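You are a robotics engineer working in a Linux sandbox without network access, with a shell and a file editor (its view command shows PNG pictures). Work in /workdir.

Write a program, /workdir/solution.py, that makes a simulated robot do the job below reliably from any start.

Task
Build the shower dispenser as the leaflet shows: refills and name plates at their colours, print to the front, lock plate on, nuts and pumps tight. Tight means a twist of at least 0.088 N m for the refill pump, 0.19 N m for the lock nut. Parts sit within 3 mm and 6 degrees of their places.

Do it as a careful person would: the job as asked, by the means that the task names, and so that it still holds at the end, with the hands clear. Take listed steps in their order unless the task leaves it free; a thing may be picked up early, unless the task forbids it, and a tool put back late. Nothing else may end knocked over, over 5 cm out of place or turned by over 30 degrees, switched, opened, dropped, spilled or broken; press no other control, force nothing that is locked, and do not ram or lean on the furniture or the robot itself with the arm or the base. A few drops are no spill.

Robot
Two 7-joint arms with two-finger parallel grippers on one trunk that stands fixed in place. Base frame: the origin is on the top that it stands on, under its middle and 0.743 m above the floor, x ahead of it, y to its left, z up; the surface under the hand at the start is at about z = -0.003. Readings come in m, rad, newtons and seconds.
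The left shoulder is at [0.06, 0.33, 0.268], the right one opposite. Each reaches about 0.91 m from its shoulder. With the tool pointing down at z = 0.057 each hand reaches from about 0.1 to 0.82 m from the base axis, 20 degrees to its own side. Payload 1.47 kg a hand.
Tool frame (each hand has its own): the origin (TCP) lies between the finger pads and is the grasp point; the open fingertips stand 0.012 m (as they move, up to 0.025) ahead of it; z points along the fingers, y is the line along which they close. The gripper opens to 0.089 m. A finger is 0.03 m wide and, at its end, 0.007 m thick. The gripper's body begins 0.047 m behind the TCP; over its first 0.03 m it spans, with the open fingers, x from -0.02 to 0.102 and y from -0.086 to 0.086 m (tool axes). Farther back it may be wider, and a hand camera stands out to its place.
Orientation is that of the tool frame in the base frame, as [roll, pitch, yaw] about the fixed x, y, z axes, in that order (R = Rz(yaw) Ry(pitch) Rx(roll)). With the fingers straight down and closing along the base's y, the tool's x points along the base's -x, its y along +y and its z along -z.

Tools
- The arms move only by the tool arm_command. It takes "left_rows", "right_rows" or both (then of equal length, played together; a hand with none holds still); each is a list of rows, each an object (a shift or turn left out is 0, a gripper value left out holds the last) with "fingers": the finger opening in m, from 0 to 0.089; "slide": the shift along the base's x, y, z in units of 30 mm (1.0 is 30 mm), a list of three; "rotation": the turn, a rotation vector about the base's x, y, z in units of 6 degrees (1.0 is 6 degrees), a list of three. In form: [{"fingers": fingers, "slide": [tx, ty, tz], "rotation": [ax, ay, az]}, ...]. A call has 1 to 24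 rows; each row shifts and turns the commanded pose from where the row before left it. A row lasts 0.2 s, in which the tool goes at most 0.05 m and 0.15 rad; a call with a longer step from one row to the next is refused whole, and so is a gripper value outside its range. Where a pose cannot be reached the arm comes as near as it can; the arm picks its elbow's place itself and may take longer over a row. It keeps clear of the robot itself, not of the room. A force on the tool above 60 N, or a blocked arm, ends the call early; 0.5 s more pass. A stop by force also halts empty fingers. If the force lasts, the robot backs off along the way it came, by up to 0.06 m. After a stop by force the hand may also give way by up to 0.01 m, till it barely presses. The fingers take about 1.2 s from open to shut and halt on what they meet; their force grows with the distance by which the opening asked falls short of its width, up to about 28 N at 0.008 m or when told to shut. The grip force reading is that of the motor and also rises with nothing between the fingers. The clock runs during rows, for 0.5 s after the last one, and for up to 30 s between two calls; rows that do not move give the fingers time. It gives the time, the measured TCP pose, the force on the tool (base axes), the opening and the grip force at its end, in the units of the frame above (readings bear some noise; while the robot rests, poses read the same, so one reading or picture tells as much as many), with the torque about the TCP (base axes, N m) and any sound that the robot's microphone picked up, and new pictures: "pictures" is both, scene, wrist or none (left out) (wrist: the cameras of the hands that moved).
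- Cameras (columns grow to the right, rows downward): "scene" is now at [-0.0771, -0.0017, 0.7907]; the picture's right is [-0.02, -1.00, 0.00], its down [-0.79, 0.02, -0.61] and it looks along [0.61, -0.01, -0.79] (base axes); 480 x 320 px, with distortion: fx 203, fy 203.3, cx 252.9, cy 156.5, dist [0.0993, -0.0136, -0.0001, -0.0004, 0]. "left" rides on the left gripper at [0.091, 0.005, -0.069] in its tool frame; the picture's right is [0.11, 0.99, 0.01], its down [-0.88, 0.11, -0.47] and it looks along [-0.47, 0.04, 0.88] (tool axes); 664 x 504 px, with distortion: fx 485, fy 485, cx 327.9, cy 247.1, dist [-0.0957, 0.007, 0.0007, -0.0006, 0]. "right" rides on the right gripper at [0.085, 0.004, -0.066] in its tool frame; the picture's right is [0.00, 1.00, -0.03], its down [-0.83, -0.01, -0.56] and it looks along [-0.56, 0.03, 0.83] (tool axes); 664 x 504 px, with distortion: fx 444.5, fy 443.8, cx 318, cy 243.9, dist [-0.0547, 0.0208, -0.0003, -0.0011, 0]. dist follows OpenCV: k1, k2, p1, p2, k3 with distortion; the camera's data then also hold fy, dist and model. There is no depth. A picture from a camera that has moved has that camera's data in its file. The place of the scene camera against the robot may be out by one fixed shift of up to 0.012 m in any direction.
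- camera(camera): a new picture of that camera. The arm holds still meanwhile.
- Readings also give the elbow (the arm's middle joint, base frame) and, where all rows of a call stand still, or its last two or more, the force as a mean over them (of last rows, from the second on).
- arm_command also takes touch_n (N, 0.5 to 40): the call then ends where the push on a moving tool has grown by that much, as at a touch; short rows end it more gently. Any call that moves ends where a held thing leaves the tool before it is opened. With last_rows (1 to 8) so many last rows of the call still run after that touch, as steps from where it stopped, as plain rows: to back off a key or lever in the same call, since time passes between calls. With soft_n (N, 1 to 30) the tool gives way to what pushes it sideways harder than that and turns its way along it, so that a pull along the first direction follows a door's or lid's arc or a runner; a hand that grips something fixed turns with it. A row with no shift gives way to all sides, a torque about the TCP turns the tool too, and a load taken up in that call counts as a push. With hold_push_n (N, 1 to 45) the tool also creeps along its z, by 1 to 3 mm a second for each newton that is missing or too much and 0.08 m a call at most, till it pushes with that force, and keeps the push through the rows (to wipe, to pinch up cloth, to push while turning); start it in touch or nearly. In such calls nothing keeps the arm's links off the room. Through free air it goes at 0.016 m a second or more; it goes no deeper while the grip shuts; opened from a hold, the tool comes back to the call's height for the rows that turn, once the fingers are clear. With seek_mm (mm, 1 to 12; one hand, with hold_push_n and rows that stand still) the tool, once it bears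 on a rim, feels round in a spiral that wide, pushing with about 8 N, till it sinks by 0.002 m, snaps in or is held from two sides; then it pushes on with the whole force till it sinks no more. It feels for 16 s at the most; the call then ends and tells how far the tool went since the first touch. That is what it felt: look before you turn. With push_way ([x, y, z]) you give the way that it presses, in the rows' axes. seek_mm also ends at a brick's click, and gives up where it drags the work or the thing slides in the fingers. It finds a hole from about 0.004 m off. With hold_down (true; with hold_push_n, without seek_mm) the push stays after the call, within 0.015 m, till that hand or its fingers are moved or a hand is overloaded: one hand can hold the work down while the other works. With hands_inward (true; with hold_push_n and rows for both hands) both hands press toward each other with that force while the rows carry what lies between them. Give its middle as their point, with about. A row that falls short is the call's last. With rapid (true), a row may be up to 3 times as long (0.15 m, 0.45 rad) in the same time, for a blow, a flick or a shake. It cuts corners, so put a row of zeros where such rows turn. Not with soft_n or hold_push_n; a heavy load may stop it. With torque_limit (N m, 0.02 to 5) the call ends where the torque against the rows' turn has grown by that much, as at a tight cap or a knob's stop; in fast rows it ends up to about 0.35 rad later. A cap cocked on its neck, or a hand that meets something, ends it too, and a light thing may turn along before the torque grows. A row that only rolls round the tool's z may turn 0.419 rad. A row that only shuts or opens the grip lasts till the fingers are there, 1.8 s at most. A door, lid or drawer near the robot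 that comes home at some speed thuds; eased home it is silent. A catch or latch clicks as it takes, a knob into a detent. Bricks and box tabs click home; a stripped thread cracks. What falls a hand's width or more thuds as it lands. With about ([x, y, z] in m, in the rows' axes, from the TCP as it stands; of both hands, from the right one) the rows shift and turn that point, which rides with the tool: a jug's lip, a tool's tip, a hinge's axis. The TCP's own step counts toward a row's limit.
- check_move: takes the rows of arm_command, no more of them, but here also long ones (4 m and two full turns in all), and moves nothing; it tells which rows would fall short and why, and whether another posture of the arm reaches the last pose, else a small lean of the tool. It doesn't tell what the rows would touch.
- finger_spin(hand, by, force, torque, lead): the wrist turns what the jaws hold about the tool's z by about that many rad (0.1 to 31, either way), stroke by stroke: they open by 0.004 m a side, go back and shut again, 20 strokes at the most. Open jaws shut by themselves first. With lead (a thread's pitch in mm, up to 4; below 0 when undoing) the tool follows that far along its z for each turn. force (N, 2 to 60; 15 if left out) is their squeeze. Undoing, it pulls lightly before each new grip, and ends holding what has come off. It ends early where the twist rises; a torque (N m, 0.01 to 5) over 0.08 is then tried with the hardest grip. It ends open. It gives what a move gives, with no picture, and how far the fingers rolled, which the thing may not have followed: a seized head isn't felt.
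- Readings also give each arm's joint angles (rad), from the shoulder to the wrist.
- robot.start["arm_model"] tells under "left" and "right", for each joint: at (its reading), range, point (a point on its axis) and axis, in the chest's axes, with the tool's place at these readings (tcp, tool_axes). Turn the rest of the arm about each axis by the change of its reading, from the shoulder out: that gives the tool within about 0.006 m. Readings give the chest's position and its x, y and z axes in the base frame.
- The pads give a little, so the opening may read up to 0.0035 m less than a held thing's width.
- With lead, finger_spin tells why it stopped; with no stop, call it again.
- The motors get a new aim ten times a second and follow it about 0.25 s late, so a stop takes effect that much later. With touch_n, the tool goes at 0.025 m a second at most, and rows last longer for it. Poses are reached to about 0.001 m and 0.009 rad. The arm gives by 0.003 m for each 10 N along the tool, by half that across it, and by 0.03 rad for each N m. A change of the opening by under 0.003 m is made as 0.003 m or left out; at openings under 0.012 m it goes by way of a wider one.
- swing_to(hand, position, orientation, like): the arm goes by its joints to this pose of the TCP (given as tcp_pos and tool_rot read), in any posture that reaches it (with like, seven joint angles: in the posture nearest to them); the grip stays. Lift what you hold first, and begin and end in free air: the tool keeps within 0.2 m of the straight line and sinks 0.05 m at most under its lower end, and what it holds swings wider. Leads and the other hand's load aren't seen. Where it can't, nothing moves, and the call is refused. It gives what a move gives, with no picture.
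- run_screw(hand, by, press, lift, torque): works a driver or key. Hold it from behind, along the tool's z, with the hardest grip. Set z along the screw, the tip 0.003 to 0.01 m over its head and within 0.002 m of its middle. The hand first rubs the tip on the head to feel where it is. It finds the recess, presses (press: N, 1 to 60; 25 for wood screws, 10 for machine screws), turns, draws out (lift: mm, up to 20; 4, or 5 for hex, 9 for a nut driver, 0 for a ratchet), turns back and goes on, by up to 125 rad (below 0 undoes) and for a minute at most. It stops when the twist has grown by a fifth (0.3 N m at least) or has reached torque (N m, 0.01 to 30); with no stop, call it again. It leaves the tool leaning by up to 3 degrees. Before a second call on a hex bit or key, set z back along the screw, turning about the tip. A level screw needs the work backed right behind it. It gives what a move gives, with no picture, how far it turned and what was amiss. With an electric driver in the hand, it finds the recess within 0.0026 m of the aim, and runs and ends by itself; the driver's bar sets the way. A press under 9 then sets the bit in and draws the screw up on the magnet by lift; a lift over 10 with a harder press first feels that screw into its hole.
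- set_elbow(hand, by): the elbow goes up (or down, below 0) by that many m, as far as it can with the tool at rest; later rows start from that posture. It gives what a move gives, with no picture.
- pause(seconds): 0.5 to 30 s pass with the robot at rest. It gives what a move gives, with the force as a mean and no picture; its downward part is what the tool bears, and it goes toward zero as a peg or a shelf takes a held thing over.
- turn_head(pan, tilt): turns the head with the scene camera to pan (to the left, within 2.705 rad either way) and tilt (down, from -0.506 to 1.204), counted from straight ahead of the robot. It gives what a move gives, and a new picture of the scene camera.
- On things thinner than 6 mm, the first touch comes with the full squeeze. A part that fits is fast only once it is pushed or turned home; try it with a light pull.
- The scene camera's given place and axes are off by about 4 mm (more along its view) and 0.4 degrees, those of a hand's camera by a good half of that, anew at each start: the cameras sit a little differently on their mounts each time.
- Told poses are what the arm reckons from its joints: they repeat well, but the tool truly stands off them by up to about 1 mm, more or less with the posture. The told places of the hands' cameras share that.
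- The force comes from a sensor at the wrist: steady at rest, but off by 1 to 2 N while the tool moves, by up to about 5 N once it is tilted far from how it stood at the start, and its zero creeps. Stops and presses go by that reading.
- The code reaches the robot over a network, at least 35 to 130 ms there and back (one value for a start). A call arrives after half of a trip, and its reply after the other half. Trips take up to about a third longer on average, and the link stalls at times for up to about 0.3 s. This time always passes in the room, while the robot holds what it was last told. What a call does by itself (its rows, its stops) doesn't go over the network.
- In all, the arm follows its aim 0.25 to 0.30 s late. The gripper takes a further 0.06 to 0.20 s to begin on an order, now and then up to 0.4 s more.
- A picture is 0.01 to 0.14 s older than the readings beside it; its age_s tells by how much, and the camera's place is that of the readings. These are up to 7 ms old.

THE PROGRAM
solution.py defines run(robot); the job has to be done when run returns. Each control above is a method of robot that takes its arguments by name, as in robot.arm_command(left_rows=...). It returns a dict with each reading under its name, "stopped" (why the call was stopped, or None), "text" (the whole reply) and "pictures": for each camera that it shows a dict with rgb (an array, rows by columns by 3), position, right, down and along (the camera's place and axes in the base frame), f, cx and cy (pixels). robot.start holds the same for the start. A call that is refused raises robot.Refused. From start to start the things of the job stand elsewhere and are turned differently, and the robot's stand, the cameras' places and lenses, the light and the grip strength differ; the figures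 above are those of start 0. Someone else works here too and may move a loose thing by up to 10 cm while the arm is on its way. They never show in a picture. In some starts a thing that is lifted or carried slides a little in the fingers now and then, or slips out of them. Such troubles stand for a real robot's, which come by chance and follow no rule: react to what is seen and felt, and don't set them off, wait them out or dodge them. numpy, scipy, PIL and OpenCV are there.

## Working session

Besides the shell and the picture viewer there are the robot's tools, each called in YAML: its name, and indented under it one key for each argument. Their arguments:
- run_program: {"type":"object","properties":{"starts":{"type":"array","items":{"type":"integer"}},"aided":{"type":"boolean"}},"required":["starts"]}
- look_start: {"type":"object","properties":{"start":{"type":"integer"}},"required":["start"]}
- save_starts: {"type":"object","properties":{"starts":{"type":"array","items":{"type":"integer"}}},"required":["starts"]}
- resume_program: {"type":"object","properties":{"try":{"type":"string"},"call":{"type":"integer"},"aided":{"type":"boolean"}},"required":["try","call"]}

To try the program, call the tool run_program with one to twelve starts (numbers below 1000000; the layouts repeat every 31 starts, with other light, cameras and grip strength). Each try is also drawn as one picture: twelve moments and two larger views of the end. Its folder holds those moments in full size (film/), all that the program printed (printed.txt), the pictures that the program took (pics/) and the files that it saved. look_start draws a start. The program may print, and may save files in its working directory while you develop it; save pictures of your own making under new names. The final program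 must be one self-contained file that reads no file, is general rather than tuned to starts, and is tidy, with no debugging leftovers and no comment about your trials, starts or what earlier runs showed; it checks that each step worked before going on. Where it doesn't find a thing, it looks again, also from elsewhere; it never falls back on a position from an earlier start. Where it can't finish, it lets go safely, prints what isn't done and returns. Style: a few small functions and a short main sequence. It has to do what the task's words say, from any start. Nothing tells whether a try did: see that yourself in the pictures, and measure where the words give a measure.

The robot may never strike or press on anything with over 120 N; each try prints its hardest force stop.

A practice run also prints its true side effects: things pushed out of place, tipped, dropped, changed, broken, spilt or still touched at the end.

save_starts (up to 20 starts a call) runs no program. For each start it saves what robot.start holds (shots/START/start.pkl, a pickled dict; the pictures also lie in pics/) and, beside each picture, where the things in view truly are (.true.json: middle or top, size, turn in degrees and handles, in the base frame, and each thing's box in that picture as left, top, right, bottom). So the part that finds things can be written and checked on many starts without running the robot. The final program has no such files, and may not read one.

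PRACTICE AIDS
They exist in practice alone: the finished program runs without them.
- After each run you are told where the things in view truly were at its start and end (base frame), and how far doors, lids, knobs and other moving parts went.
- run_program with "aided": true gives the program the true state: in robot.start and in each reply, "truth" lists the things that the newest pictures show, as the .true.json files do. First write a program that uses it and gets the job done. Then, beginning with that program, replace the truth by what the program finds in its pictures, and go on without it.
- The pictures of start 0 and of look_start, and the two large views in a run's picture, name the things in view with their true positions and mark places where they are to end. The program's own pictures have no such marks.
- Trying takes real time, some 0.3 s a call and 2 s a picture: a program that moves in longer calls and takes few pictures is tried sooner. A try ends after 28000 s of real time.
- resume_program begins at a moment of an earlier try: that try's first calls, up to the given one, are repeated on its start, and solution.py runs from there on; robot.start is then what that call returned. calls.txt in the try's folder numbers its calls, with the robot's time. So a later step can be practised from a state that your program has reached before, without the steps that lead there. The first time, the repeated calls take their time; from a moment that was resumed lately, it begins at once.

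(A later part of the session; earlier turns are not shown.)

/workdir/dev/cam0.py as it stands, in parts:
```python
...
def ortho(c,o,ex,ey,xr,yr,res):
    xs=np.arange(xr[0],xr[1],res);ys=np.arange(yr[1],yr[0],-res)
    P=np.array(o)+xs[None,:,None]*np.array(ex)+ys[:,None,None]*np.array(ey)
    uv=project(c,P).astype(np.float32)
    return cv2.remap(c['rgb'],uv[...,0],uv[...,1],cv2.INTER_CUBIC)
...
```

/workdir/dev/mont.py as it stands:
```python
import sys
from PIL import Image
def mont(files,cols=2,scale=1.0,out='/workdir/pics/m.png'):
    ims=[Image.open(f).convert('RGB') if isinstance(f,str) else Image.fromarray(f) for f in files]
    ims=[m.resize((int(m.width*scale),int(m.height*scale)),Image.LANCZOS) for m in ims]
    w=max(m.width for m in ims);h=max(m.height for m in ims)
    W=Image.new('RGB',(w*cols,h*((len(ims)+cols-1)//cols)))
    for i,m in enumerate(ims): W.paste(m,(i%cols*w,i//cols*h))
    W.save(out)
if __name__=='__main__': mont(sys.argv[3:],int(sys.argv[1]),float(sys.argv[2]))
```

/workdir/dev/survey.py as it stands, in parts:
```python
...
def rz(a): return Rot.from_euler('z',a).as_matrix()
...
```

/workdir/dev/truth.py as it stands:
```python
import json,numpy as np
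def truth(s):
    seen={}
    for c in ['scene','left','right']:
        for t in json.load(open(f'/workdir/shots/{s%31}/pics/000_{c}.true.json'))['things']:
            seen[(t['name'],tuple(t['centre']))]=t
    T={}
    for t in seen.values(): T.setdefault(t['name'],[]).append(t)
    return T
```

run_program:
  starts: [3,4,6,9,11,13,17,18,20,21,26,27]
  aided: true

```text
start 3: the program ran to its end; ended at 93 s after 61 calls; force stops 0; side effects: none; picture: runs/019_start3/film.png
truly, at the start (base frame, m): dispenser stand middle [0.582, -0.073, 0.062], turned 169.0 degrees; shampoo refill middle [0.587, -0.335, 0.058], turned 134.0 degrees; shampoo plate middle [0.599, -0.249, 0.017], turned 85.0 degrees; conditioner refill middle [0.513, -0.324, 0.058], turned 108.0 degrees; conditioner plate middle [0.414, -0.232, 0.017], turned 74.0 degrees; body wash refill middle [0.419, -0.305, 0.058], turned -50.0 degrees; body wash plate middle [0.499, -0.255, 0.017], turned -100.0 degrees; lock plate middle [0.534, 0.274, 0.016], turned -179.0 degrees; lock nut middle [0.559, 0.199, 0.009], turned 124.0 degrees; lock nut middle [0.483, 0.207, 0.009], turned 130.0 degrees; refill pump middle [0.612, 0.159, 0.048], turned 62.0 degrees; refill pump middle [0.533, 0.16, 0.048], turned 100.0 degrees; refill pump middle [0.454, 0.16, 0.048], turned 90.0 degrees; shower dispenser leaflet middle [0.233, -0.028, 0.131], turned 82.0 degrees; bottle tray middle [0.505, -0.287, 0.005], turned 83.0 degrees; pump tray middle [0.53, 0.216, 0.031], turned 90.0 degrees
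truly, at the end (base frame, m): dispenser stand middle [0.582, -0.073, 0.062], turned 169.0 degrees; shampoo refill middle [0.587, -0.335, 0.058], turned 134.0 degrees; shampoo plate middle [0.599, -0.249, 0.017], turned 85.0 degrees; conditioner refill middle [0.513, -0.324, 0.058], turned 108.0 degrees; conditioner plate middle [0.414, -0.232, 0.017], turned 74.0 degrees; body wash refill middle [0.419, -0.305, 0.058], turned -50.0 degrees; body wash plate middle [0.499, -0.255, 0.017], turned -100.0 degrees; lock plate middle [0.534, 0.274, 0.016], turned -179.0 degrees; lock nut middle [0.559, 0.199, 0.009], turned 124.0 degrees; lock nut middle [0.483, 0.207, 0.009], turned 130.0 degrees; refill pump middle [0.612, 0.159, 0.048], turned 62.0 degrees; refill pump middle [0.533, 0.16, 0.048], turned 100.0 degrees; refill pump middle [0.454, 0.16, 0.048], turned 90.0 degrees; yellow t-shirt middle [0.353, -0.519, 0.03], its own corners (two of the hem, then the upper outer ends) [[0.347, -0.44, 0.0], [0.357, -0.512, 0.0], [0.256, -0.569, 0.0], [0.429, -0.463, 0.0]], the middle of its top edge [0.332, -0.603, 0.004], 20% lying open; bottle tray middle [0.505, -0.287, 0.005], turned 83.0 degrees

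start 4: the program ran to its end; ended at 91 s after 61 calls; force stops 0; side effects: none; picture: runs/019_start4/film.png
truly, at the start (base frame, m): dispenser stand middle [0.532, -0.08, 0.065], turned -81.0 degrees; shampoo refill middle [0.355, -0.378, 0.061], turned -135.0 degrees; shampoo plate middle [0.433, -0.264, 0.018], turned -100.0 degrees; conditioner refill middle [0.425, -0.358, 0.061], turned -71.0 degrees; conditioner plate middle [0.356, -0.266, 0.018], turned 82.0 degrees; body wash refill middle [0.502, -0.407, 0.061], turned 164.0 degrees; body wash plate middle [0.514, -0.303, 0.018], turned 92.0 degrees; lock plate middle [0.527, 0.278, 0.017], turned 9.0 degrees; lock nut middle [0.564, 0.198, 0.01], turned 116.0 degrees; lock nut middle [0.498, 0.188, 0.01], turned 33.0 degrees; refill pump middle [0.631, 0.164, 0.051], turned 97.0 degrees; refill pump middle [0.548, 0.154, 0.051], turned 89.0 degrees; refill pump middle [0.466, 0.143, 0.051], turned 62.0 degrees; bottle tray middle [0.444, -0.328, 0.006], turned 83.0 degrees; shower dispenser leaflet middle [0.188, 0.012, 0.131], turned 80.0 degrees; pump tray middle [0.538, 0.212, 0.033], turned 97.0 degrees
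truly, at the end (base frame, m): dispenser stand middle [0.532, -0.08, 0.065], turned -81.0 degrees; shampoo refill middle [0.355, -0.378, 0.061], turned -135.0 degrees; shampoo plate middle [0.433, -0.264, 0.018], turned -100.0 degrees; conditioner refill middle [0.425, -0.358, 0.061], turned -71.0 degrees; conditioner plate middle [0.356, -0.266, 0.018], turned 82.0 degrees; body wash refill middle [0.502, -0.407, 0.061], turned 164.0 degrees; body wash plate middle [0.514, -0.303, 0.018], turned 92.0 degrees; lock plate middle [0.527, 0.278, 0.017], turned 9.0 degrees; lock nut middle [0.564, 0.198, 0.01], turned 116.0 degrees; lock nut middle [0.498, 0.188, 0.01], turned 33.0 degrees; refill pump middle [0.631, 0.164, 0.051], turned 97.0 degrees; refill pump middle [0.548, 0.154, 0.051], turned 89.0 degrees; refill pump middle [0.466, 0.143, 0.051], turned 62.0 degrees; yellow t-shirt middle [0.268, -0.544, 0.031], its own corners (two of the hem, then the upper outer ends) [[0.272, -0.465, 0.0], [0.273, -0.538, 0.0], [0.165, -0.582, 0.0], [0.351, -0.499, 0.0]], the middle of its top edge [0.236, -0.625, 0.004], 20% lying open; bottle tray middle [0.444, -0.328, 0.006], turned 83.0 degrees

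start 6: the program ran to its end; ended at 100 s after 61 calls; force stops 0; side effects: none; picture: runs/019_start6/film.png
truly, at the start (base frame, m): dispenser stand middle [0.515, 0.0, 0.062], turned 30.0 degrees; shampoo refill middle [0.503, -0.249, 0.059], turned -56.0 degrees; shampoo plate middle [0.413, -0.174, 0.017], turned -98.0 degrees; conditioner refill middle [0.582, -0.257, 0.059], turned 122.0 degrees; conditioner plate middle [0.496, -0.18, 0.017], turned -102.0 degrees; body wash refill middle [0.425, -0.275, 0.059], turned 135.0 degrees; body wash plate middle [0.572, -0.168, 0.017], turned 82.0 degrees; lock plate middle [0.564, 0.355, 0.016], turned -9.0 degrees; lock nut middle [0.594, 0.259, 0.009], turned 156.0 degrees; lock nut middle [0.496, 0.28, 0.009], turned -42.0 degrees; refill pump middle [0.636, 0.227, 0.049], turned 85.0 degrees; refill pump middle [0.556, 0.234, 0.049], turned 85.0 degrees; refill pump middle [0.477, 0.241, 0.049], turned 85.0 degrees; bottle tray middle [0.505, -0.222, 0.005], turned 87.0 degrees; pump tray middle [0.558, 0.29, 0.031], turned 85.0 degrees; shower dispenser leaflet middle [0.222, -0.008, 0.131], turned 94.0 degrees
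truly, at the end (base frame, m): dispenser stand middle [0.515, 0.0, 0.062], turned 30.0 degrees; shampoo refill middle [0.503, -0.249, 0.059], turned -56.0 degrees; shampoo plate middle [0.413, -0.174, 0.017], turned -98.0 degrees; conditioner refill middle [0.582, -0.257, 0.059], turned 122.0 degrees; conditioner plate middle [0.496, -0.18, 0.017], turned -102.0 degrees; body wash refill middle [0.425, -0.275, 0.059], turned 135.0 degrees; body wash plate middle [0.572, -0.168, 0.017], turned 82.0 degrees; lock plate middle [0.564, 0.355, 0.016], turned -9.0 degrees; lock nut middle [0.594, 0.259, 0.009], turned 156.0 degrees; lock nut middle [0.496, 0.28, 0.009], turned -42.0 degrees; refill pump middle [0.636, 0.227, 0.049], turned 85.0 degrees; refill pump middle [0.556, 0.234, 0.049], turned 85.0 degrees; refill pump middle [0.477, 0.241, 0.049], turned 85.0 degrees; yellow t-shirt middle [0.351, -0.458, 0.031], its own corners (two of the hem, then the upper outer ends) [[0.348, -0.379, 0.0], [0.355, -0.451, 0.0], [0.251, -0.505, 0.0], [0.429, -0.406, 0.0]], the middle of its top edge [0.326, -0.541, 0.004], 20% lying open

start 9: the program ran to its end; ended at 97 s after 61 calls; force stops 0; side effects: none; picture: runs/019_start9/film.png
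truly, at the start (base frame, m): dispenser stand middle [0.507, 0.045, 0.06], turned 164.0 degrees; shampoo refill middle [0.524, -0.233, 0.056], turned 83.0 degrees; shampoo plate middle [0.533, -0.129, 0.014], turned 85.0 degrees; conditioner refill middle [0.463, -0.203, 0.056], turned -12.0 degrees; conditioner plate middle [0.428, -0.147, 0.014], turned 81.0 degrees; body wash refill middle [0.593, -0.223, 0.056], turned -51.0 degrees; body wash plate middle [0.593, -0.129, 0.014], turned -89.0 degrees; lock plate middle [0.559, 0.402, 0.013], turned 150.0 degrees; lock nut middle [0.579, 0.302, 0.006], turned -85.0 degrees; lock nut middle [0.503, 0.364, 0.006], turned -118.0 degrees; refill pump middle [0.58, 0.252, 0.046], turned 64.0 degrees; refill pump middle [0.488, 0.273, 0.042], turned 81.0 degrees; refill pump middle [0.435, 0.323, 0.046], turned 64.0 degrees; bottle tray middle [0.522, -0.176, 0.002], turned 90.0 degrees; pump tray middle [0.529, 0.34, 0.028], turned 64.0 degrees; shower dispenser leaflet middle [0.209, 0.026, 0.128], turned 81.0 degrees
truly, at the end (base frame, m): dispenser stand middle [0.507, 0.045, 0.06], turned 164.0 degrees; shampoo refill middle [0.524, -0.233, 0.056], turned 83.0 degrees; shampoo plate middle [0.533, -0.129, 0.014], turned 85.0 degrees; conditioner refill middle [0.463, -0.203, 0.056], turned -12.0 degrees; conditioner plate middle [0.428, -0.147, 0.014], turned 81.0 degrees; body wash refill middle [0.593, -0.223, 0.056], turned -51.0 degrees; body wash plate middle [0.593, -0.129, 0.014], turned -89.0 degrees; lock plate middle [0.559, 0.402, 0.013], turned 150.0 degrees; lock nut middle [0.579, 0.302, 0.006], turned -85.0 degrees; lock nut middle [0.503, 0.364, 0.006], turned -118.0 degrees; refill pump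 middle [0.58, 0.252, 0.046], turned 64.0 degrees; refill pump middle [0.488, 0.273, 0.042], turned 81.0 degrees; refill pump middle [0.435, 0.323, 0.046], turned 64.0 degrees; yellow t-shirt middle [0.306, -0.395, 0.027], its own corners (two of the hem, then the upper outer ends) [[0.31, -0.316, -0.003], [0.311, -0.388, -0.004], [0.203, -0.434, -0.004], [0.388, -0.348, -0.004]], the middle of its top edge [0.276, -0.476, 0.0], 20% lying open; pump tray middle [0.529, 0.34, 0.028], turned 64.0 degrees

start 11: the program ran to its end; ended at 91 s after 61 calls; force stops 0; side effects: none; picture: runs/019_start11/film.png
truly, at the start (base frame, m): dispenser stand middle [0.585, 0.028, 0.07], turned 168.0 degrees; shampoo refill middle [0.608, -0.31, 0.065], turned -1.0 degrees; shampoo plate middle [0.537, -0.226, 0.02], turned -85.0 degrees; conditioner refill middle [0.441, -0.326, 0.065], turned -29.0 degrees; conditioner plate middle [0.446, -0.214, 0.02], turned 102.0 degrees; body wash refill middle [0.524, -0.307, 0.065], turned -49.0 degrees; body wash plate middle [0.613, -0.212, 0.02], turned -102.0 degrees; lock plate middle [0.583, 0.32, 0.018], turned -28.0 degrees; lock nut middle [0.615, 0.237, 0.011], turned 99.0 degrees; lock nut middle [0.55, 0.244, 0.011], turned 4.0 degrees; refill pump middle [0.66, 0.175, 0.054], turned 101.0 degrees; refill pump middle [0.572, 0.188, 0.054], turned 81.0 degrees; refill pump middle [0.484, 0.201, 0.054], turned 53.0 degrees; shower dispenser leaflet middle [0.226, -0.061, 0.131], turned 87.0 degrees; pump tray middle [0.578, 0.251, 0.035], turned 81.0 degrees; bottle tray middle [0.548, -0.256, 0.006], turned 89.0 degrees
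truly, at the end (base frame, m): dispenser stand middle [0.585, 0.028, 0.07], turned 168.0 degrees; shampoo refill middle [0.608, -0.31, 0.065], turned -1.0 degrees; shampoo plate middle [0.537, -0.226, 0.02], turned -85.0 degrees; conditioner refill middle [0.441, -0.326, 0.065], turned -29.0 degrees; conditioner plate middle [0.446, -0.214, 0.02], turned 102.0 degrees; body wash refill middle [0.524, -0.307, 0.065], turned -49.0 degrees; body wash plate middle [0.613, -0.212, 0.02], turned -102.0 degrees; lock plate middle [0.583, 0.32, 0.018], turned -28.0 degrees; lock nut middle [0.615, 0.237, 0.011], turned 99.0 degrees; lock nut middle [0.55, 0.244, 0.011], turned 4.0 degrees; refill pump middle [0.66, 0.175, 0.054], turned 101.0 degrees; refill pump middle [0.572, 0.188, 0.054], turned 81.0 degrees; refill pump middle [0.484, 0.201, 0.054], turned 53.0 degrees; yellow t-shirt middle [0.353, -0.482, 0.031], its own corners (two of the hem, then the upper outer ends) [[0.351, -0.402, 0.0], [0.357, -0.475, 0.0], [0.253, -0.527, 0.0], [0.432, -0.429, 0.0]], the middle of its top edge [0.328, -0.564, 0.004], 20% lying open

start 13: the program ran to its end; ended at 95 s after 61 calls; force stops 0; side effects: none; picture: runs/019_start13/film.png
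truly, at the start (base frame, m): dispenser stand middle [0.458, 0.091, 0.06], turned 123.0 degrees; shampoo refill middle [0.45, -0.232, 0.056], turned -11.0 degrees; shampoo plate middle [0.609, -0.111, 0.011], turned -68.0 degrees; conditioner refill middle [0.556, -0.233, 0.056], turned 106.0 degrees; conditioner plate middle [0.438, -0.106, 0.011], turned -78.0 degrees; body wash refill middle [0.645, -0.183, 0.056], turned 56.0 degrees; body wash plate middle [0.512, -0.103, 0.011], turned -81.0 degrees; lock plate middle [0.512, 0.443, 0.01], turned 150.0 degrees; lock nut middle [0.52, 0.377, 0.002], turned -59.0 degrees; lock nut middle [0.455, 0.404, 0.002], turned 115.0 degrees; refill pump middle [0.543, 0.297, 0.041], turned 76.0 degrees; refill pump middle [0.486, 0.316, 0.045], turned 76.0 degrees; refill pump middle [0.402, 0.338, 0.045], turned 76.0 degrees; shower dispenser leaflet middle [0.19, 0.013, 0.123], turned 90.0 degrees; pump tray middle [0.498, 0.376, 0.026], turned 76.0 degrees; bottle tray middle [0.547, -0.161, -0.002], turned 100.0 degrees
truly, at the end (base frame, m): dispenser stand middle [0.458, 0.091, 0.06], turned 123.0 degrees; shampoo refill middle [0.45, -0.232, 0.056], turned -11.0 degrees; shampoo plate middle [0.609, -0.111, 0.011], turned -68.0 degrees; conditioner refill middle [0.556, -0.233, 0.056], turned 106.0 degrees; conditioner plate middle [0.438, -0.106, 0.011], turned -78.0 degrees; body wash refill middle [0.645, -0.183, 0.056], turned 56.0 degrees; body wash plate middle [0.512, -0.103, 0.011], turned -81.0 degrees; lock plate middle [0.512, 0.443, 0.01], turned 150.0 degrees; lock nut middle [0.52, 0.377, 0.002], turned -59.0 degrees; lock nut middle [0.455, 0.404, 0.002], turned 115.0 degrees; refill pump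 middle [0.543, 0.297, 0.041], turned 76.0 degrees; refill pump middle [0.486, 0.316, 0.045], turned 76.0 degrees; refill pump middle [0.402, 0.338, 0.045], turned 76.0 degrees; yellow t-shirt middle [0.38, -0.409, 0.023], its own corners (two of the hem, then the upper outer ends) [[0.368, -0.33, -0.008], [0.384, -0.401, -0.008], [0.287, -0.467, -0.008], [0.451, -0.346, -0.008]], the middle of its top edge [0.366, -0.494, -0.004], 20% lying open; pump tray middle [0.498, 0.376, 0.026], turned 76.0 degrees

start 17: the program ran to its end; ended at 96 s after 61 calls; force stops 0; side effects: none; picture: runs/019_start17/film.png
truly, at the start (base frame, m): dispenser stand middle [0.494, -0.009, 0.064], turned -3.0 degrees; shampoo refill middle [0.64, -0.299, 0.06], turned -65.0 degrees; shampoo plate middle [0.625, -0.166, 0.014], turned 94.0 degrees; conditioner refill middle [0.451, -0.279, 0.06], turned 15.0 degrees; conditioner plate middle [0.441, -0.163, 0.014], turned 91.0 degrees; body wash refill middle [0.532, -0.301, 0.06], turned -28.0 degrees; body wash plate middle [0.527, -0.186, 0.014], turned -75.0 degrees; lock plate middle [0.541, 0.344, 0.012], turned 179.0 degrees; lock nut middle [0.566, 0.26, 0.005], turned 154.0 degrees; lock nut middle [0.468, 0.271, 0.005], turned -176.0 degrees; refill pump middle [0.626, 0.212, 0.049], turned 87.0 degrees; refill pump middle [0.537, 0.217, 0.049], turned 87.0 degrees; refill pump middle [0.448, 0.221, 0.049], turned 65.0 degrees; shower dispenser leaflet middle [0.24, 0.074, 0.126], turned 81.0 degrees; bottle tray middle [0.549, -0.229, 0.0], turned 93.0 degrees; pump tray middle [0.536, 0.28, 0.03], turned 87.0 degrees
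truly, at the end (base frame, m): dispenser stand middle [0.494, -0.009, 0.064], turned -3.0 degrees; shampoo refill middle [0.64, -0.299, 0.06], turned -65.0 degrees; shampoo plate middle [0.625, -0.166, 0.014], turned 94.0 degrees; conditioner refill middle [0.451, -0.279, 0.06], turned 15.0 degrees; conditioner plate middle [0.441, -0.163, 0.014], turned 91.0 degrees; body wash refill middle [0.532, -0.301, 0.06], turned -28.0 degrees; body wash plate middle [0.527, -0.186, 0.014], turned -75.0 degrees; lock plate middle [0.541, 0.344, 0.012], turned 179.0 degrees; lock nut middle [0.566, 0.26, 0.005], turned 154.0 degrees; lock nut middle [0.468, 0.271, 0.005], turned -176.0 degrees; refill pump middle [0.626, 0.212, 0.049], turned 87.0 degrees; refill pump middle [0.537, 0.217, 0.049], turned 87.0 degrees; refill pump middle [0.448, 0.221, 0.049], turned 65.0 degrees; yellow t-shirt middle [0.351, -0.47, 0.025], its own corners (two of the hem, then the upper outer ends) [[0.349, -0.391, -0.006], [0.355, -0.463, -0.006], [0.251, -0.516, -0.006], [0.43, -0.418, -0.006]], the middle of its top edge [0.326, -0.553, -0.002], 20% lying open

start 18: the program ran to its end; ended at 90 s after 61 calls; force stops 0; side effects: none; picture: runs/019_start18/film.png
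truly, at the start (base frame, m): dispenser stand middle [0.585, -0.094, 0.061], turned 168.0 degrees; shampoo refill middle [0.547, -0.331, 0.058], turned -133.0 degrees; shampoo plate middle [0.559, -0.236, 0.017], turned -85.0 degrees; conditioner refill middle [0.618, -0.304, 0.058], turned -3.0 degrees; conditioner plate middle [0.456, -0.227, 0.017], turned 102.0 degrees; body wash refill middle [0.444, -0.303, 0.058], turned 11.0 degrees; body wash plate middle [0.643, -0.213, 0.017], turned -96.0 degrees; lock plate middle [0.519, 0.263, 0.015], turned 25.0 degrees; lock nut middle [0.533, 0.205, 0.009], turned -168.0 degrees; lock nut middle [0.503, 0.183, 0.009], turned 100.0 degrees; refill pump middle [0.608, 0.148, 0.048], turned 114.0 degrees; refill pump middle [0.53, 0.141, 0.048], turned 94.0 degrees; refill pump middle [0.451, 0.135, 0.048], turned 94.0 degrees; shower dispenser leaflet middle [0.217, -0.004, 0.131], turned 106.0 degrees; pump tray middle [0.522, 0.197, 0.031], turned 94.0 degrees; bottle tray middle [0.546, -0.274, 0.005], turned 87.0 degrees
truly, at the end (base frame, m): dispenser stand middle [0.585, -0.094, 0.061], turned 168.0 degrees; shampoo refill middle [0.547, -0.331, 0.058], turned -133.0 degrees; shampoo plate middle [0.559, -0.236, 0.017], turned -85.0 degrees; conditioner refill middle [0.618, -0.304, 0.058], turned -3.0 degrees; conditioner plate middle [0.456, -0.227, 0.017], turned 102.0 degrees; body wash refill middle [0.444, -0.303, 0.058], turned 11.0 degrees; body wash plate middle [0.643, -0.213, 0.017], turned -96.0 degrees; lock plate middle [0.519, 0.263, 0.015], turned 25.0 degrees; lock nut middle [0.533, 0.205, 0.009], turned -168.0 degrees; lock nut middle [0.503, 0.183, 0.009], turned 100.0 degrees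; refill pump middle [0.608, 0.148, 0.048], turned 114.0 degrees; refill pump middle [0.53, 0.141, 0.048], turned 94.0 degrees; refill pump middle [0.451, 0.135, 0.048], turned 94.0 degrees; yellow t-shirt middle [0.371, -0.547, 0.03], its own corners (two of the hem, then the upper outer ends) [[0.364, -0.468, -0.001], [0.375, -0.54, -0.001], [0.274, -0.599, -0.001], [0.446, -0.49, -0.001]], the middle of its top edge [0.35, -0.631, 0.003], 20% lying open

start 20: the program ran to its end; ended at 91 s after 61 calls; force stops 0; side effects: none; picture: runs/019_start20/film.png
truly, at the start (base frame, m): dispenser stand middle [0.502, 0.071, 0.063], turned -86.0 degrees; shampoo refill middle [0.434, -0.224, 0.059], turned 168.0 degrees; shampoo plate middle [0.458, -0.141, 0.016], turned 97.0 degrees; conditioner refill middle [0.362, -0.24, 0.059], turned 156.0 degrees; conditioner plate middle [0.351, -0.125, 0.016], turned -102.0 degrees; body wash refill middle [0.503, -0.273, 0.059], turned 0.0 degrees; body wash plate middle [0.508, -0.164, 0.016], turned 88.0 degrees; lock plate middle [0.53, 0.42, 0.014], turned 2.0 degrees; lock nut middle [0.594, 0.352, 0.007], turned 97.0 degrees; lock nut middle [0.516, 0.342, 0.007], turned 30.0 degrees; refill pump middle [0.625, 0.295, 0.049], turned 93.0 degrees; refill pump middle [0.541, 0.291, 0.049], turned 96.0 degrees; refill pump middle [0.457, 0.286, 0.049], turned 93.0 degrees; shower dispenser leaflet middle [0.194, 0.064, 0.129], turned 86.0 degrees; pump tray middle [0.535, 0.35, 0.031], turned 93.0 degrees; bottle tray middle [0.441, -0.203, 0.003], turned 86.0 degrees
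truly, at the end (base frame, m): dispenser stand middle [0.502, 0.071, 0.063], turned -86.0 degrees; shampoo refill middle [0.434, -0.224, 0.059], turned 168.0 degrees; shampoo plate middle [0.458, -0.141, 0.016], turned 97.0 degrees; conditioner refill middle [0.362, -0.24, 0.059], turned 156.0 degrees; conditioner plate middle [0.351, -0.125, 0.016], turned -102.0 degrees; body wash refill middle [0.503, -0.273, 0.059], turned 0.0 degrees; body wash plate middle [0.508, -0.164, 0.016], turned 88.0 degrees; lock plate middle [0.53, 0.42, 0.014], turned 2.0 degrees; lock nut middle [0.594, 0.352, 0.007], turned 97.0 degrees; lock nut middle [0.516, 0.342, 0.007], turned 30.0 degrees; refill pump middle [0.625, 0.295, 0.049], turned 93.0 degrees; refill pump middle [0.541, 0.291, 0.049], turned 96.0 degrees; refill pump middle [0.457, 0.286, 0.049], turned 93.0 degrees; yellow t-shirt middle [0.291, -0.425, 0.028], its own corners (two of the hem, then the upper outer ends) [[0.292, -0.345, -0.003], [0.295, -0.418, -0.003], [0.189, -0.467, -0.003], [0.371, -0.375, -0.003]], the middle of its top edge [0.262, -0.507, 0.001], 20% lying open; pump tray middle [0.535, 0.35, 0.031], turned 93.0 degrees

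start 21: the program ran to its end; ended at 101 s after 61 calls; force stops 0; side effects: none; picture: runs/019_start21/film.png
truly, at the start (base frame, m): dispenser stand middle [0.572, -0.015, 0.057], turned 104.0 degrees; shampoo refill middle [0.593, -0.283, 0.053], turned 25.0 degrees; shampoo plate middle [0.484, -0.238, 0.011], turned -77.0 degrees; conditioner refill middle [0.528, -0.326, 0.053], turned -144.0 degrees; conditioner plate middle [0.564, -0.221, 0.011], turned -91.0 degrees; body wash refill middle [0.425, -0.326, 0.053], turned 17.0 degrees; body wash plate middle [0.41, -0.212, 0.011], turned -81.0 degrees; lock plate middle [0.496, 0.34, 0.01], turned -165.0 degrees; lock nut middle [0.543, 0.294, 0.003], turned 109.0 degrees; lock nut middle [0.456, 0.254, 0.003], turned -81.0 degrees; refill pump middle [0.575, 0.216, 0.043], turned 87.0 degrees; refill pump middle [0.494, 0.221, 0.043], turned 87.0 degrees; refill pump middle [0.412, 0.224, 0.043], turned 46.0 degrees; bottle tray middle [0.513, -0.272, -0.001], turned 99.0 degrees; shower dispenser leaflet middle [0.206, -0.03, 0.125], turned 98.0 degrees; pump tray middle [0.494, 0.279, 0.026], turned 87.0 degrees
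truly, at the end (base frame, m): dispenser stand middle [0.572, -0.015, 0.057], turned 104.0 degrees; shampoo refill middle [0.593, -0.283, 0.053], turned 25.0 degrees; shampoo plate middle [0.484, -0.238, 0.011], turned -77.0 degrees; conditioner refill middle [0.528, -0.326, 0.053], turned -144.0 degrees; conditioner plate middle [0.564, -0.221, 0.011], turned -91.0 degrees; body wash refill middle [0.425, -0.326, 0.053], turned 17.0 degrees; body wash plate middle [0.41, -0.212, 0.011], turned -81.0 degrees; lock plate middle [0.496, 0.34, 0.01], turned -165.0 degrees; lock nut middle [0.543, 0.294, 0.003], turned 109.0 degrees; lock nut middle [0.456, 0.254, 0.003], turned -81.0 degrees; refill pump middle [0.575, 0.216, 0.043], turned 87.0 degrees; refill pump middle [0.494, 0.221, 0.043], turned 87.0 degrees; refill pump middle [0.412, 0.224, 0.043], turned 46.0 degrees; yellow t-shirt middle [0.393, -0.502, 0.024], its own corners (two of the hem, then the upper outer ends) [[0.38, -0.424, -0.006], [0.396, -0.495, -0.007], [0.3, -0.562, -0.007], [0.463, -0.44, -0.007]], the middle of its top edge [0.379, -0.588, -0.003], 20% lying open; pump tray middle [0.494, 0.279, 0.026], turned 87.0 degrees

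start 26: the program ran to its end; ended at 95 s after 61 calls; force stops 0; side effects: none; picture: runs/019_start26/film.png
truly, at the start (base frame, m): dispenser stand middle [0.578, -0.002, 0.068], turned 161.0 degrees; shampoo refill middle [0.58, -0.268, 0.064], turned 179.0 degrees; shampoo plate middle [0.462, -0.155, 0.019], turned -94.0 degrees; conditioner refill middle [0.371, -0.288, 0.064], turned -171.0 degrees; conditioner plate middle [0.383, -0.151, 0.019], turned -111.0 degrees; body wash refill middle [0.477, -0.254, 0.064], turned -30.0 degrees; body wash plate middle [0.549, -0.189, 0.019], turned -93.0 degrees; lock plate middle [0.545, 0.351, 0.018], turned -178.0 degrees; lock nut middle [0.577, 0.303, 0.011], turned -142.0 degrees; lock nut middle [0.49, 0.266, 0.011], turned 8.0 degrees; refill pump middle [0.644, 0.226, 0.053], turned 95.0 degrees; refill pump middle [0.558, 0.218, 0.053], turned 95.0 degrees; refill pump middle [0.473, 0.21, 0.053], turned 94.0 degrees; bottle tray middle [0.482, -0.224, 0.006], turned 88.0 degrees; shower dispenser leaflet middle [0.242, 0.105, 0.132], turned 84.0 degrees; pump tray middle [0.549, 0.278, 0.034], turned 95.0 degrees
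truly, at the end (base frame, m): dispenser stand middle [0.578, -0.002, 0.068], turned 161.0 degrees; shampoo refill middle [0.58, -0.268, 0.064], turned 179.0 degrees; shampoo plate middle [0.462, -0.155, 0.019], turned -94.0 degrees; conditioner refill middle [0.371, -0.288, 0.064], turned -171.0 degrees; conditioner plate middle [0.383, -0.151, 0.019], turned -111.0 degrees; body wash refill middle [0.477, -0.254, 0.064], turned -30.0 degrees; body wash plate middle [0.549, -0.189, 0.019], turned -93.0 degrees; lock plate middle [0.545, 0.351, 0.018], turned -178.0 degrees; lock nut middle [0.577, 0.303, 0.011], turned -142.0 degrees; lock nut middle [0.49, 0.266, 0.011], turned 8.0 degrees; refill pump middle [0.644, 0.226, 0.053], turned 95.0 degrees; refill pump middle [0.558, 0.218, 0.053], turned 95.0 degrees; refill pump middle [0.473, 0.21, 0.053], turned 94.0 degrees; yellow t-shirt middle [0.304, -0.469, 0.031], its own corners (two of the hem, then the upper outer ends) [[0.305, -0.39, 0.0], [0.308, -0.462, 0.0], [0.202, -0.51, 0.0], [0.385, -0.42, 0.0]], the middle of its top edge [0.275, -0.55, 0.004], 20% lying open

start 27: the program ran to its end; ended at 98 s after 61 calls; force stops 0; side effects: none; picture: runs/019_start27/film.png
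truly, at the start (base frame, m): dispenser stand middle [0.513, 0.056, 0.068], turned -29.0 degrees; shampoo refill middle [0.362, -0.226, 0.064], turned -66.0 degrees; shampoo plate middle [0.48, -0.137, 0.019], turned -89.0 degrees; conditioner refill middle [0.531, -0.243, 0.064], turned -156.0 degrees; conditioner plate middle [0.355, -0.138, 0.019], turned -104.0 degrees; body wash refill middle [0.449, -0.223, 0.064], turned -34.0 degrees; body wash plate middle [0.555, -0.142, 0.019], turned -92.0 degrees; lock plate middle [0.53, 0.362, 0.018], turned 175.0 degrees; lock nut middle [0.555, 0.26, 0.011], turned 26.0 degrees; lock nut middle [0.462, 0.288, 0.011], turned 144.0 degrees; refill pump middle [0.595, 0.219, 0.053], turned 79.0 degrees; refill pump middle [0.51, 0.236, 0.053], turned 105.0 degrees; refill pump middle [0.425, 0.253, 0.053], turned 79.0 degrees; bottle tray middle [0.467, -0.19, 0.006], turned 88.0 degrees; shower dispenser leaflet middle [0.2, 0.07, 0.132], turned 86.0 degrees; pump tray middle [0.519, 0.297, 0.035], turned 79.0 degrees
truly, at the end (base frame, m): dispenser stand middle [0.513, 0.056, 0.068], turned -29.0 degrees; shampoo refill middle [0.362, -0.226, 0.064], turned -66.0 degrees; shampoo plate middle [0.48, -0.137, 0.019], turned -89.0 degrees; conditioner refill middle [0.531, -0.243, 0.064], turned -156.0 degrees; conditioner plate middle [0.355, -0.138, 0.019], turned -104.0 degrees; body wash refill middle [0.449, -0.223, 0.064], turned -34.0 degrees; body wash plate middle [0.555, -0.142, 0.019], turned -92.0 degrees; lock plate middle [0.53, 0.362, 0.018], turned 175.0 degrees; lock nut middle [0.555, 0.26, 0.011], turned 26.0 degrees; lock nut middle [0.462, 0.288, 0.011], turned 144.0 degrees; refill pump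 middle [0.595, 0.219, 0.053], turned 79.0 degrees; refill pump middle [0.51, 0.236, 0.053], turned 105.0 degrees; refill pump middle [0.425, 0.253, 0.053], turned 79.0 degrees; yellow t-shirt middle [0.26, -0.412, 0.031], its own corners (two of the hem, then the upper outer ends) [[0.265, -0.332, 0.0], [0.265, -0.405, 0.0], [0.156, -0.449, 0.0], [0.343, -0.366, 0.0]], the middle of its top edge [0.228, -0.492, 0.004], 20% lying open; pump tray middle [0.519, 0.297, 0.035], turned 79.0 degrees
```

```bash
cd /workdir; python3 dev/mont.py 3 0.8 $(ls runs/019_start9/pics/*left.png | tail -3) $(ls runs/019_start13/pics/*left.png | tail -3)  $(ls runs/019_start18/pics/*left.png | tail -3); python3 - <<'E'
import sys; sys.path.insert(0,'dev')
from truth import *
for s in range(31):
    T=truth(s)
    z=[t['centre'][2] for t in T['refill pump']]
    if max(z)-min(z)>0.0015 or len(z)<3: print(s,[(t['centre'],t['tilt'],t['foot_top_z']) for t in T['refill pump']])
    for k in T:
        for t in T[k]:
            if t.get('tilt'): print(s,t)
E
```

```text
9 [([0.58, 0.252, 0.046], 0, [0.003, 0.089]), ([0.488, 0.273, 0.042], 1, [-0.001, 0.086]), ([0.435, 0.323, 0.046], 0, [0.003, 0.089])]
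9 {'name': 'refill pump', 'centre': [0.488, 0.273, 0.042], 'size': [0.029, 0.036, 0.086], 'yaw': 81.0, 'tilt': 1, 'foot_top_z': [-0.001, 0.086]}
13 [([0.543, 0.297, 0.041], 2, [-0.006, 0.089]), ([0.486, 0.316, 0.045], 0, [-0.001, 0.092]), ([0.402, 0.338, 0.045], 0, [-0.001, 0.092])]
13 {'name': 'refill pump', 'centre': [0.543, 0.297, 0.041], 'size': [0.032, 0.039, 0.093], 'yaw': 76.0, 'tilt': 2, 'foot_top_z': [-0.006, 0.089], 'box': [609, 286, 675, 357]}
16 [([0.553, 0.235, 0.048], 0, [0.006, 0.09]), ([0.455, 0.267, 0.045], 1, [0.002, 0.087]), ([0.402, 0.281, 0.048], 0, [0.006, 0.09])]
16 {'name': 'refill pump', 'centre': [0.455, 0.267, 0.045], 'size': [0.029, 0.035, 0.084], 'yaw': 55.0, 'tilt': 1, 'foot_top_z': [0.002, 0.087]}
25 [([0.563, 0.207, 0.044], 0, [-0.001, 0.09]), ([0.505, 0.212, 0.048], 0, [0.003, 0.093]), ([0.421, 0.221, 0.048], 0, [0.003, 0.093])]
```

View /workdir/pics/m.png

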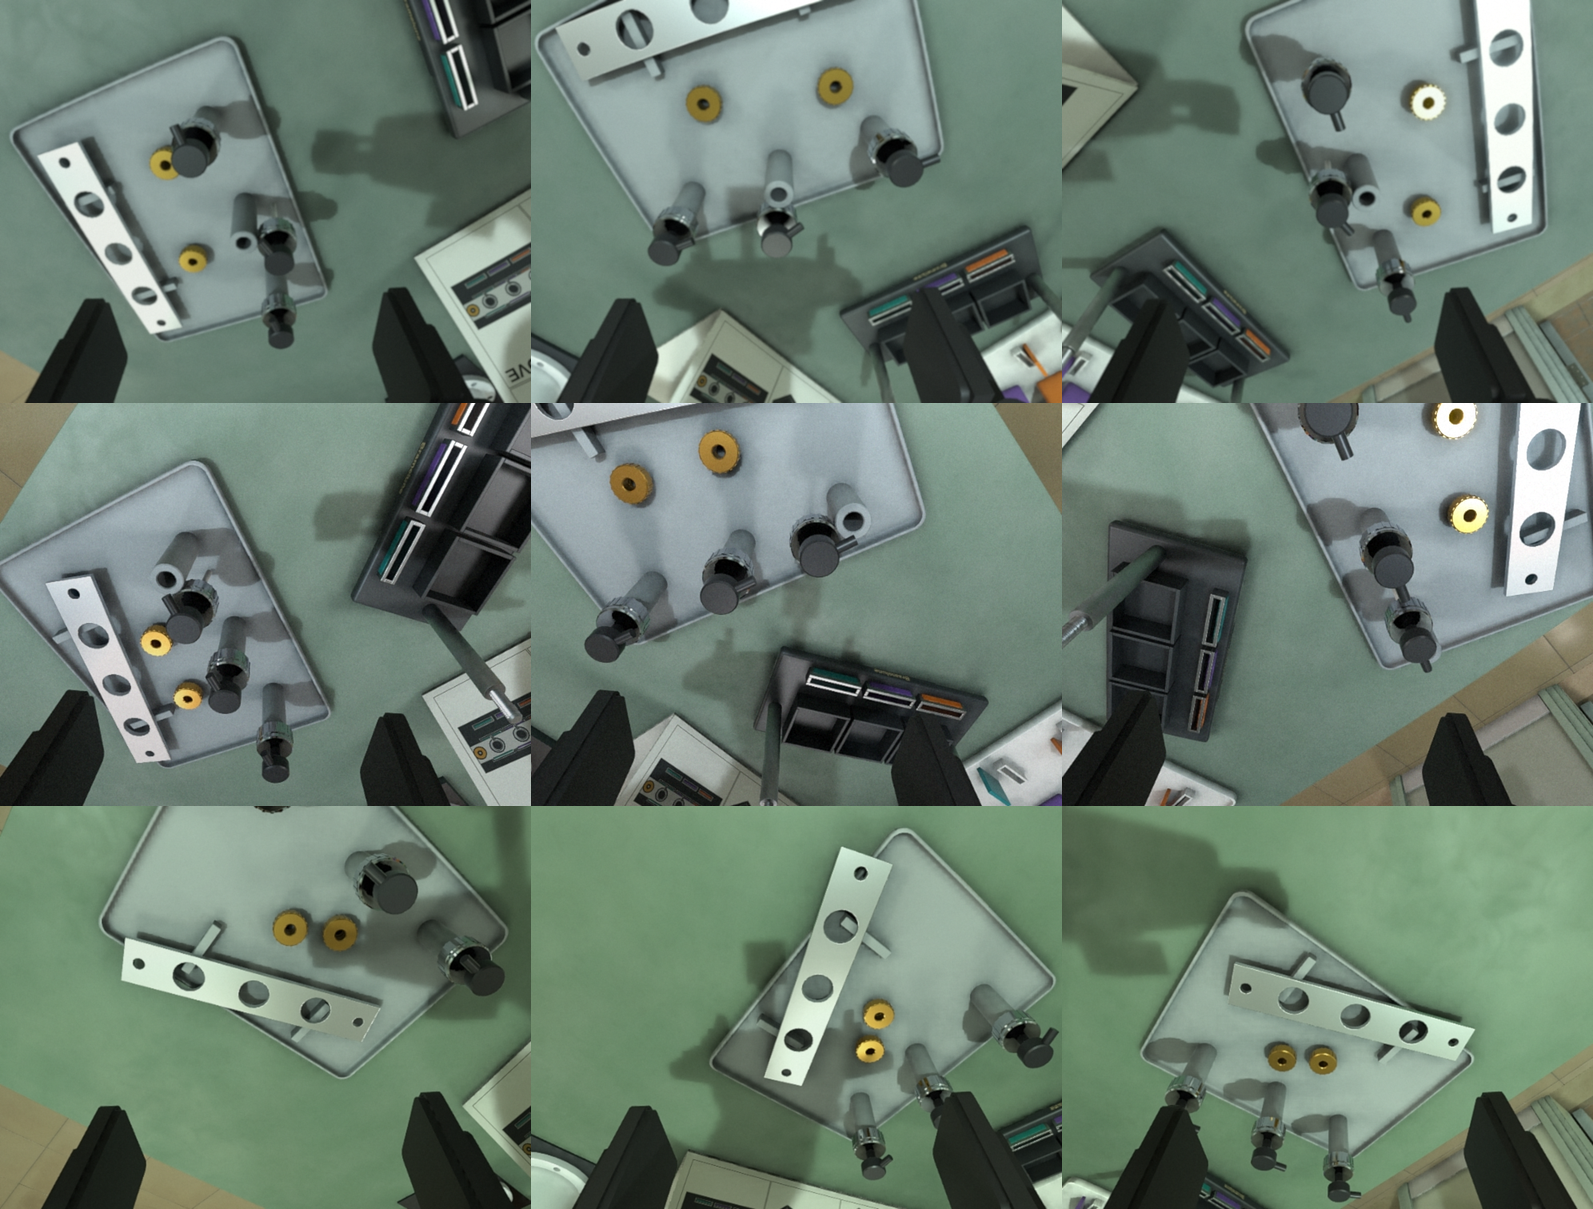

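```bash
cd /workdir && cat > dev/logs.py <<'E'
import pickle,glob,re
def surveys():
    out={}
    for d in sorted(glob.glob('/workdir/runs/018_*')+glob.glob('/workdir/runs/019_*')):
        out[int(re.search(r'start(\d+)',d)[1])]=d
    return dict(sorted(out.items()))
def load(d): return pickle.load(open(d+'/log.pkl','rb'))
E
python3 - <<'E'
import sys; sys.path.insert(0,'dev')
from truth import *; from logs import *; from cam0 import *; from mont import mont
ims=[]
for s,d in surveys().items():
    L=load(d);T=truth(s)
    t=T['shower dispenser leaflet'][0];R=rz(np.radians(t['yaw']));o=np.array([*t['centre'][:2],t['foot_top_z'][0]])+R@[0,-.0965,0]
    a=np.radians(25)
    A=ortho(L[14][2]['pictures']['left'],o,R[:,0],R@[0,np.sin(a),np.cos(a)],(-.23,.23),(-.01,.3),.0012)
    t=T['dispenser stand'][0];R=rz(np.radians(t['yaw']));sc=t['size'][0]/.222;o=np.array([*t['centre'][:2],t['foot_top_z'][0]])+R@[0,-.0457*sc,0]
    B=ortho(L[3][2]['pictures']['right'],o,R[:,0],[0,0,1],(-.115,.115),(0,.04),.0006)
    ims.append(np.vstack([A,B[:,:A.shape[1]]]))
mont(ims,4)
E
```

```text
(no output)
```

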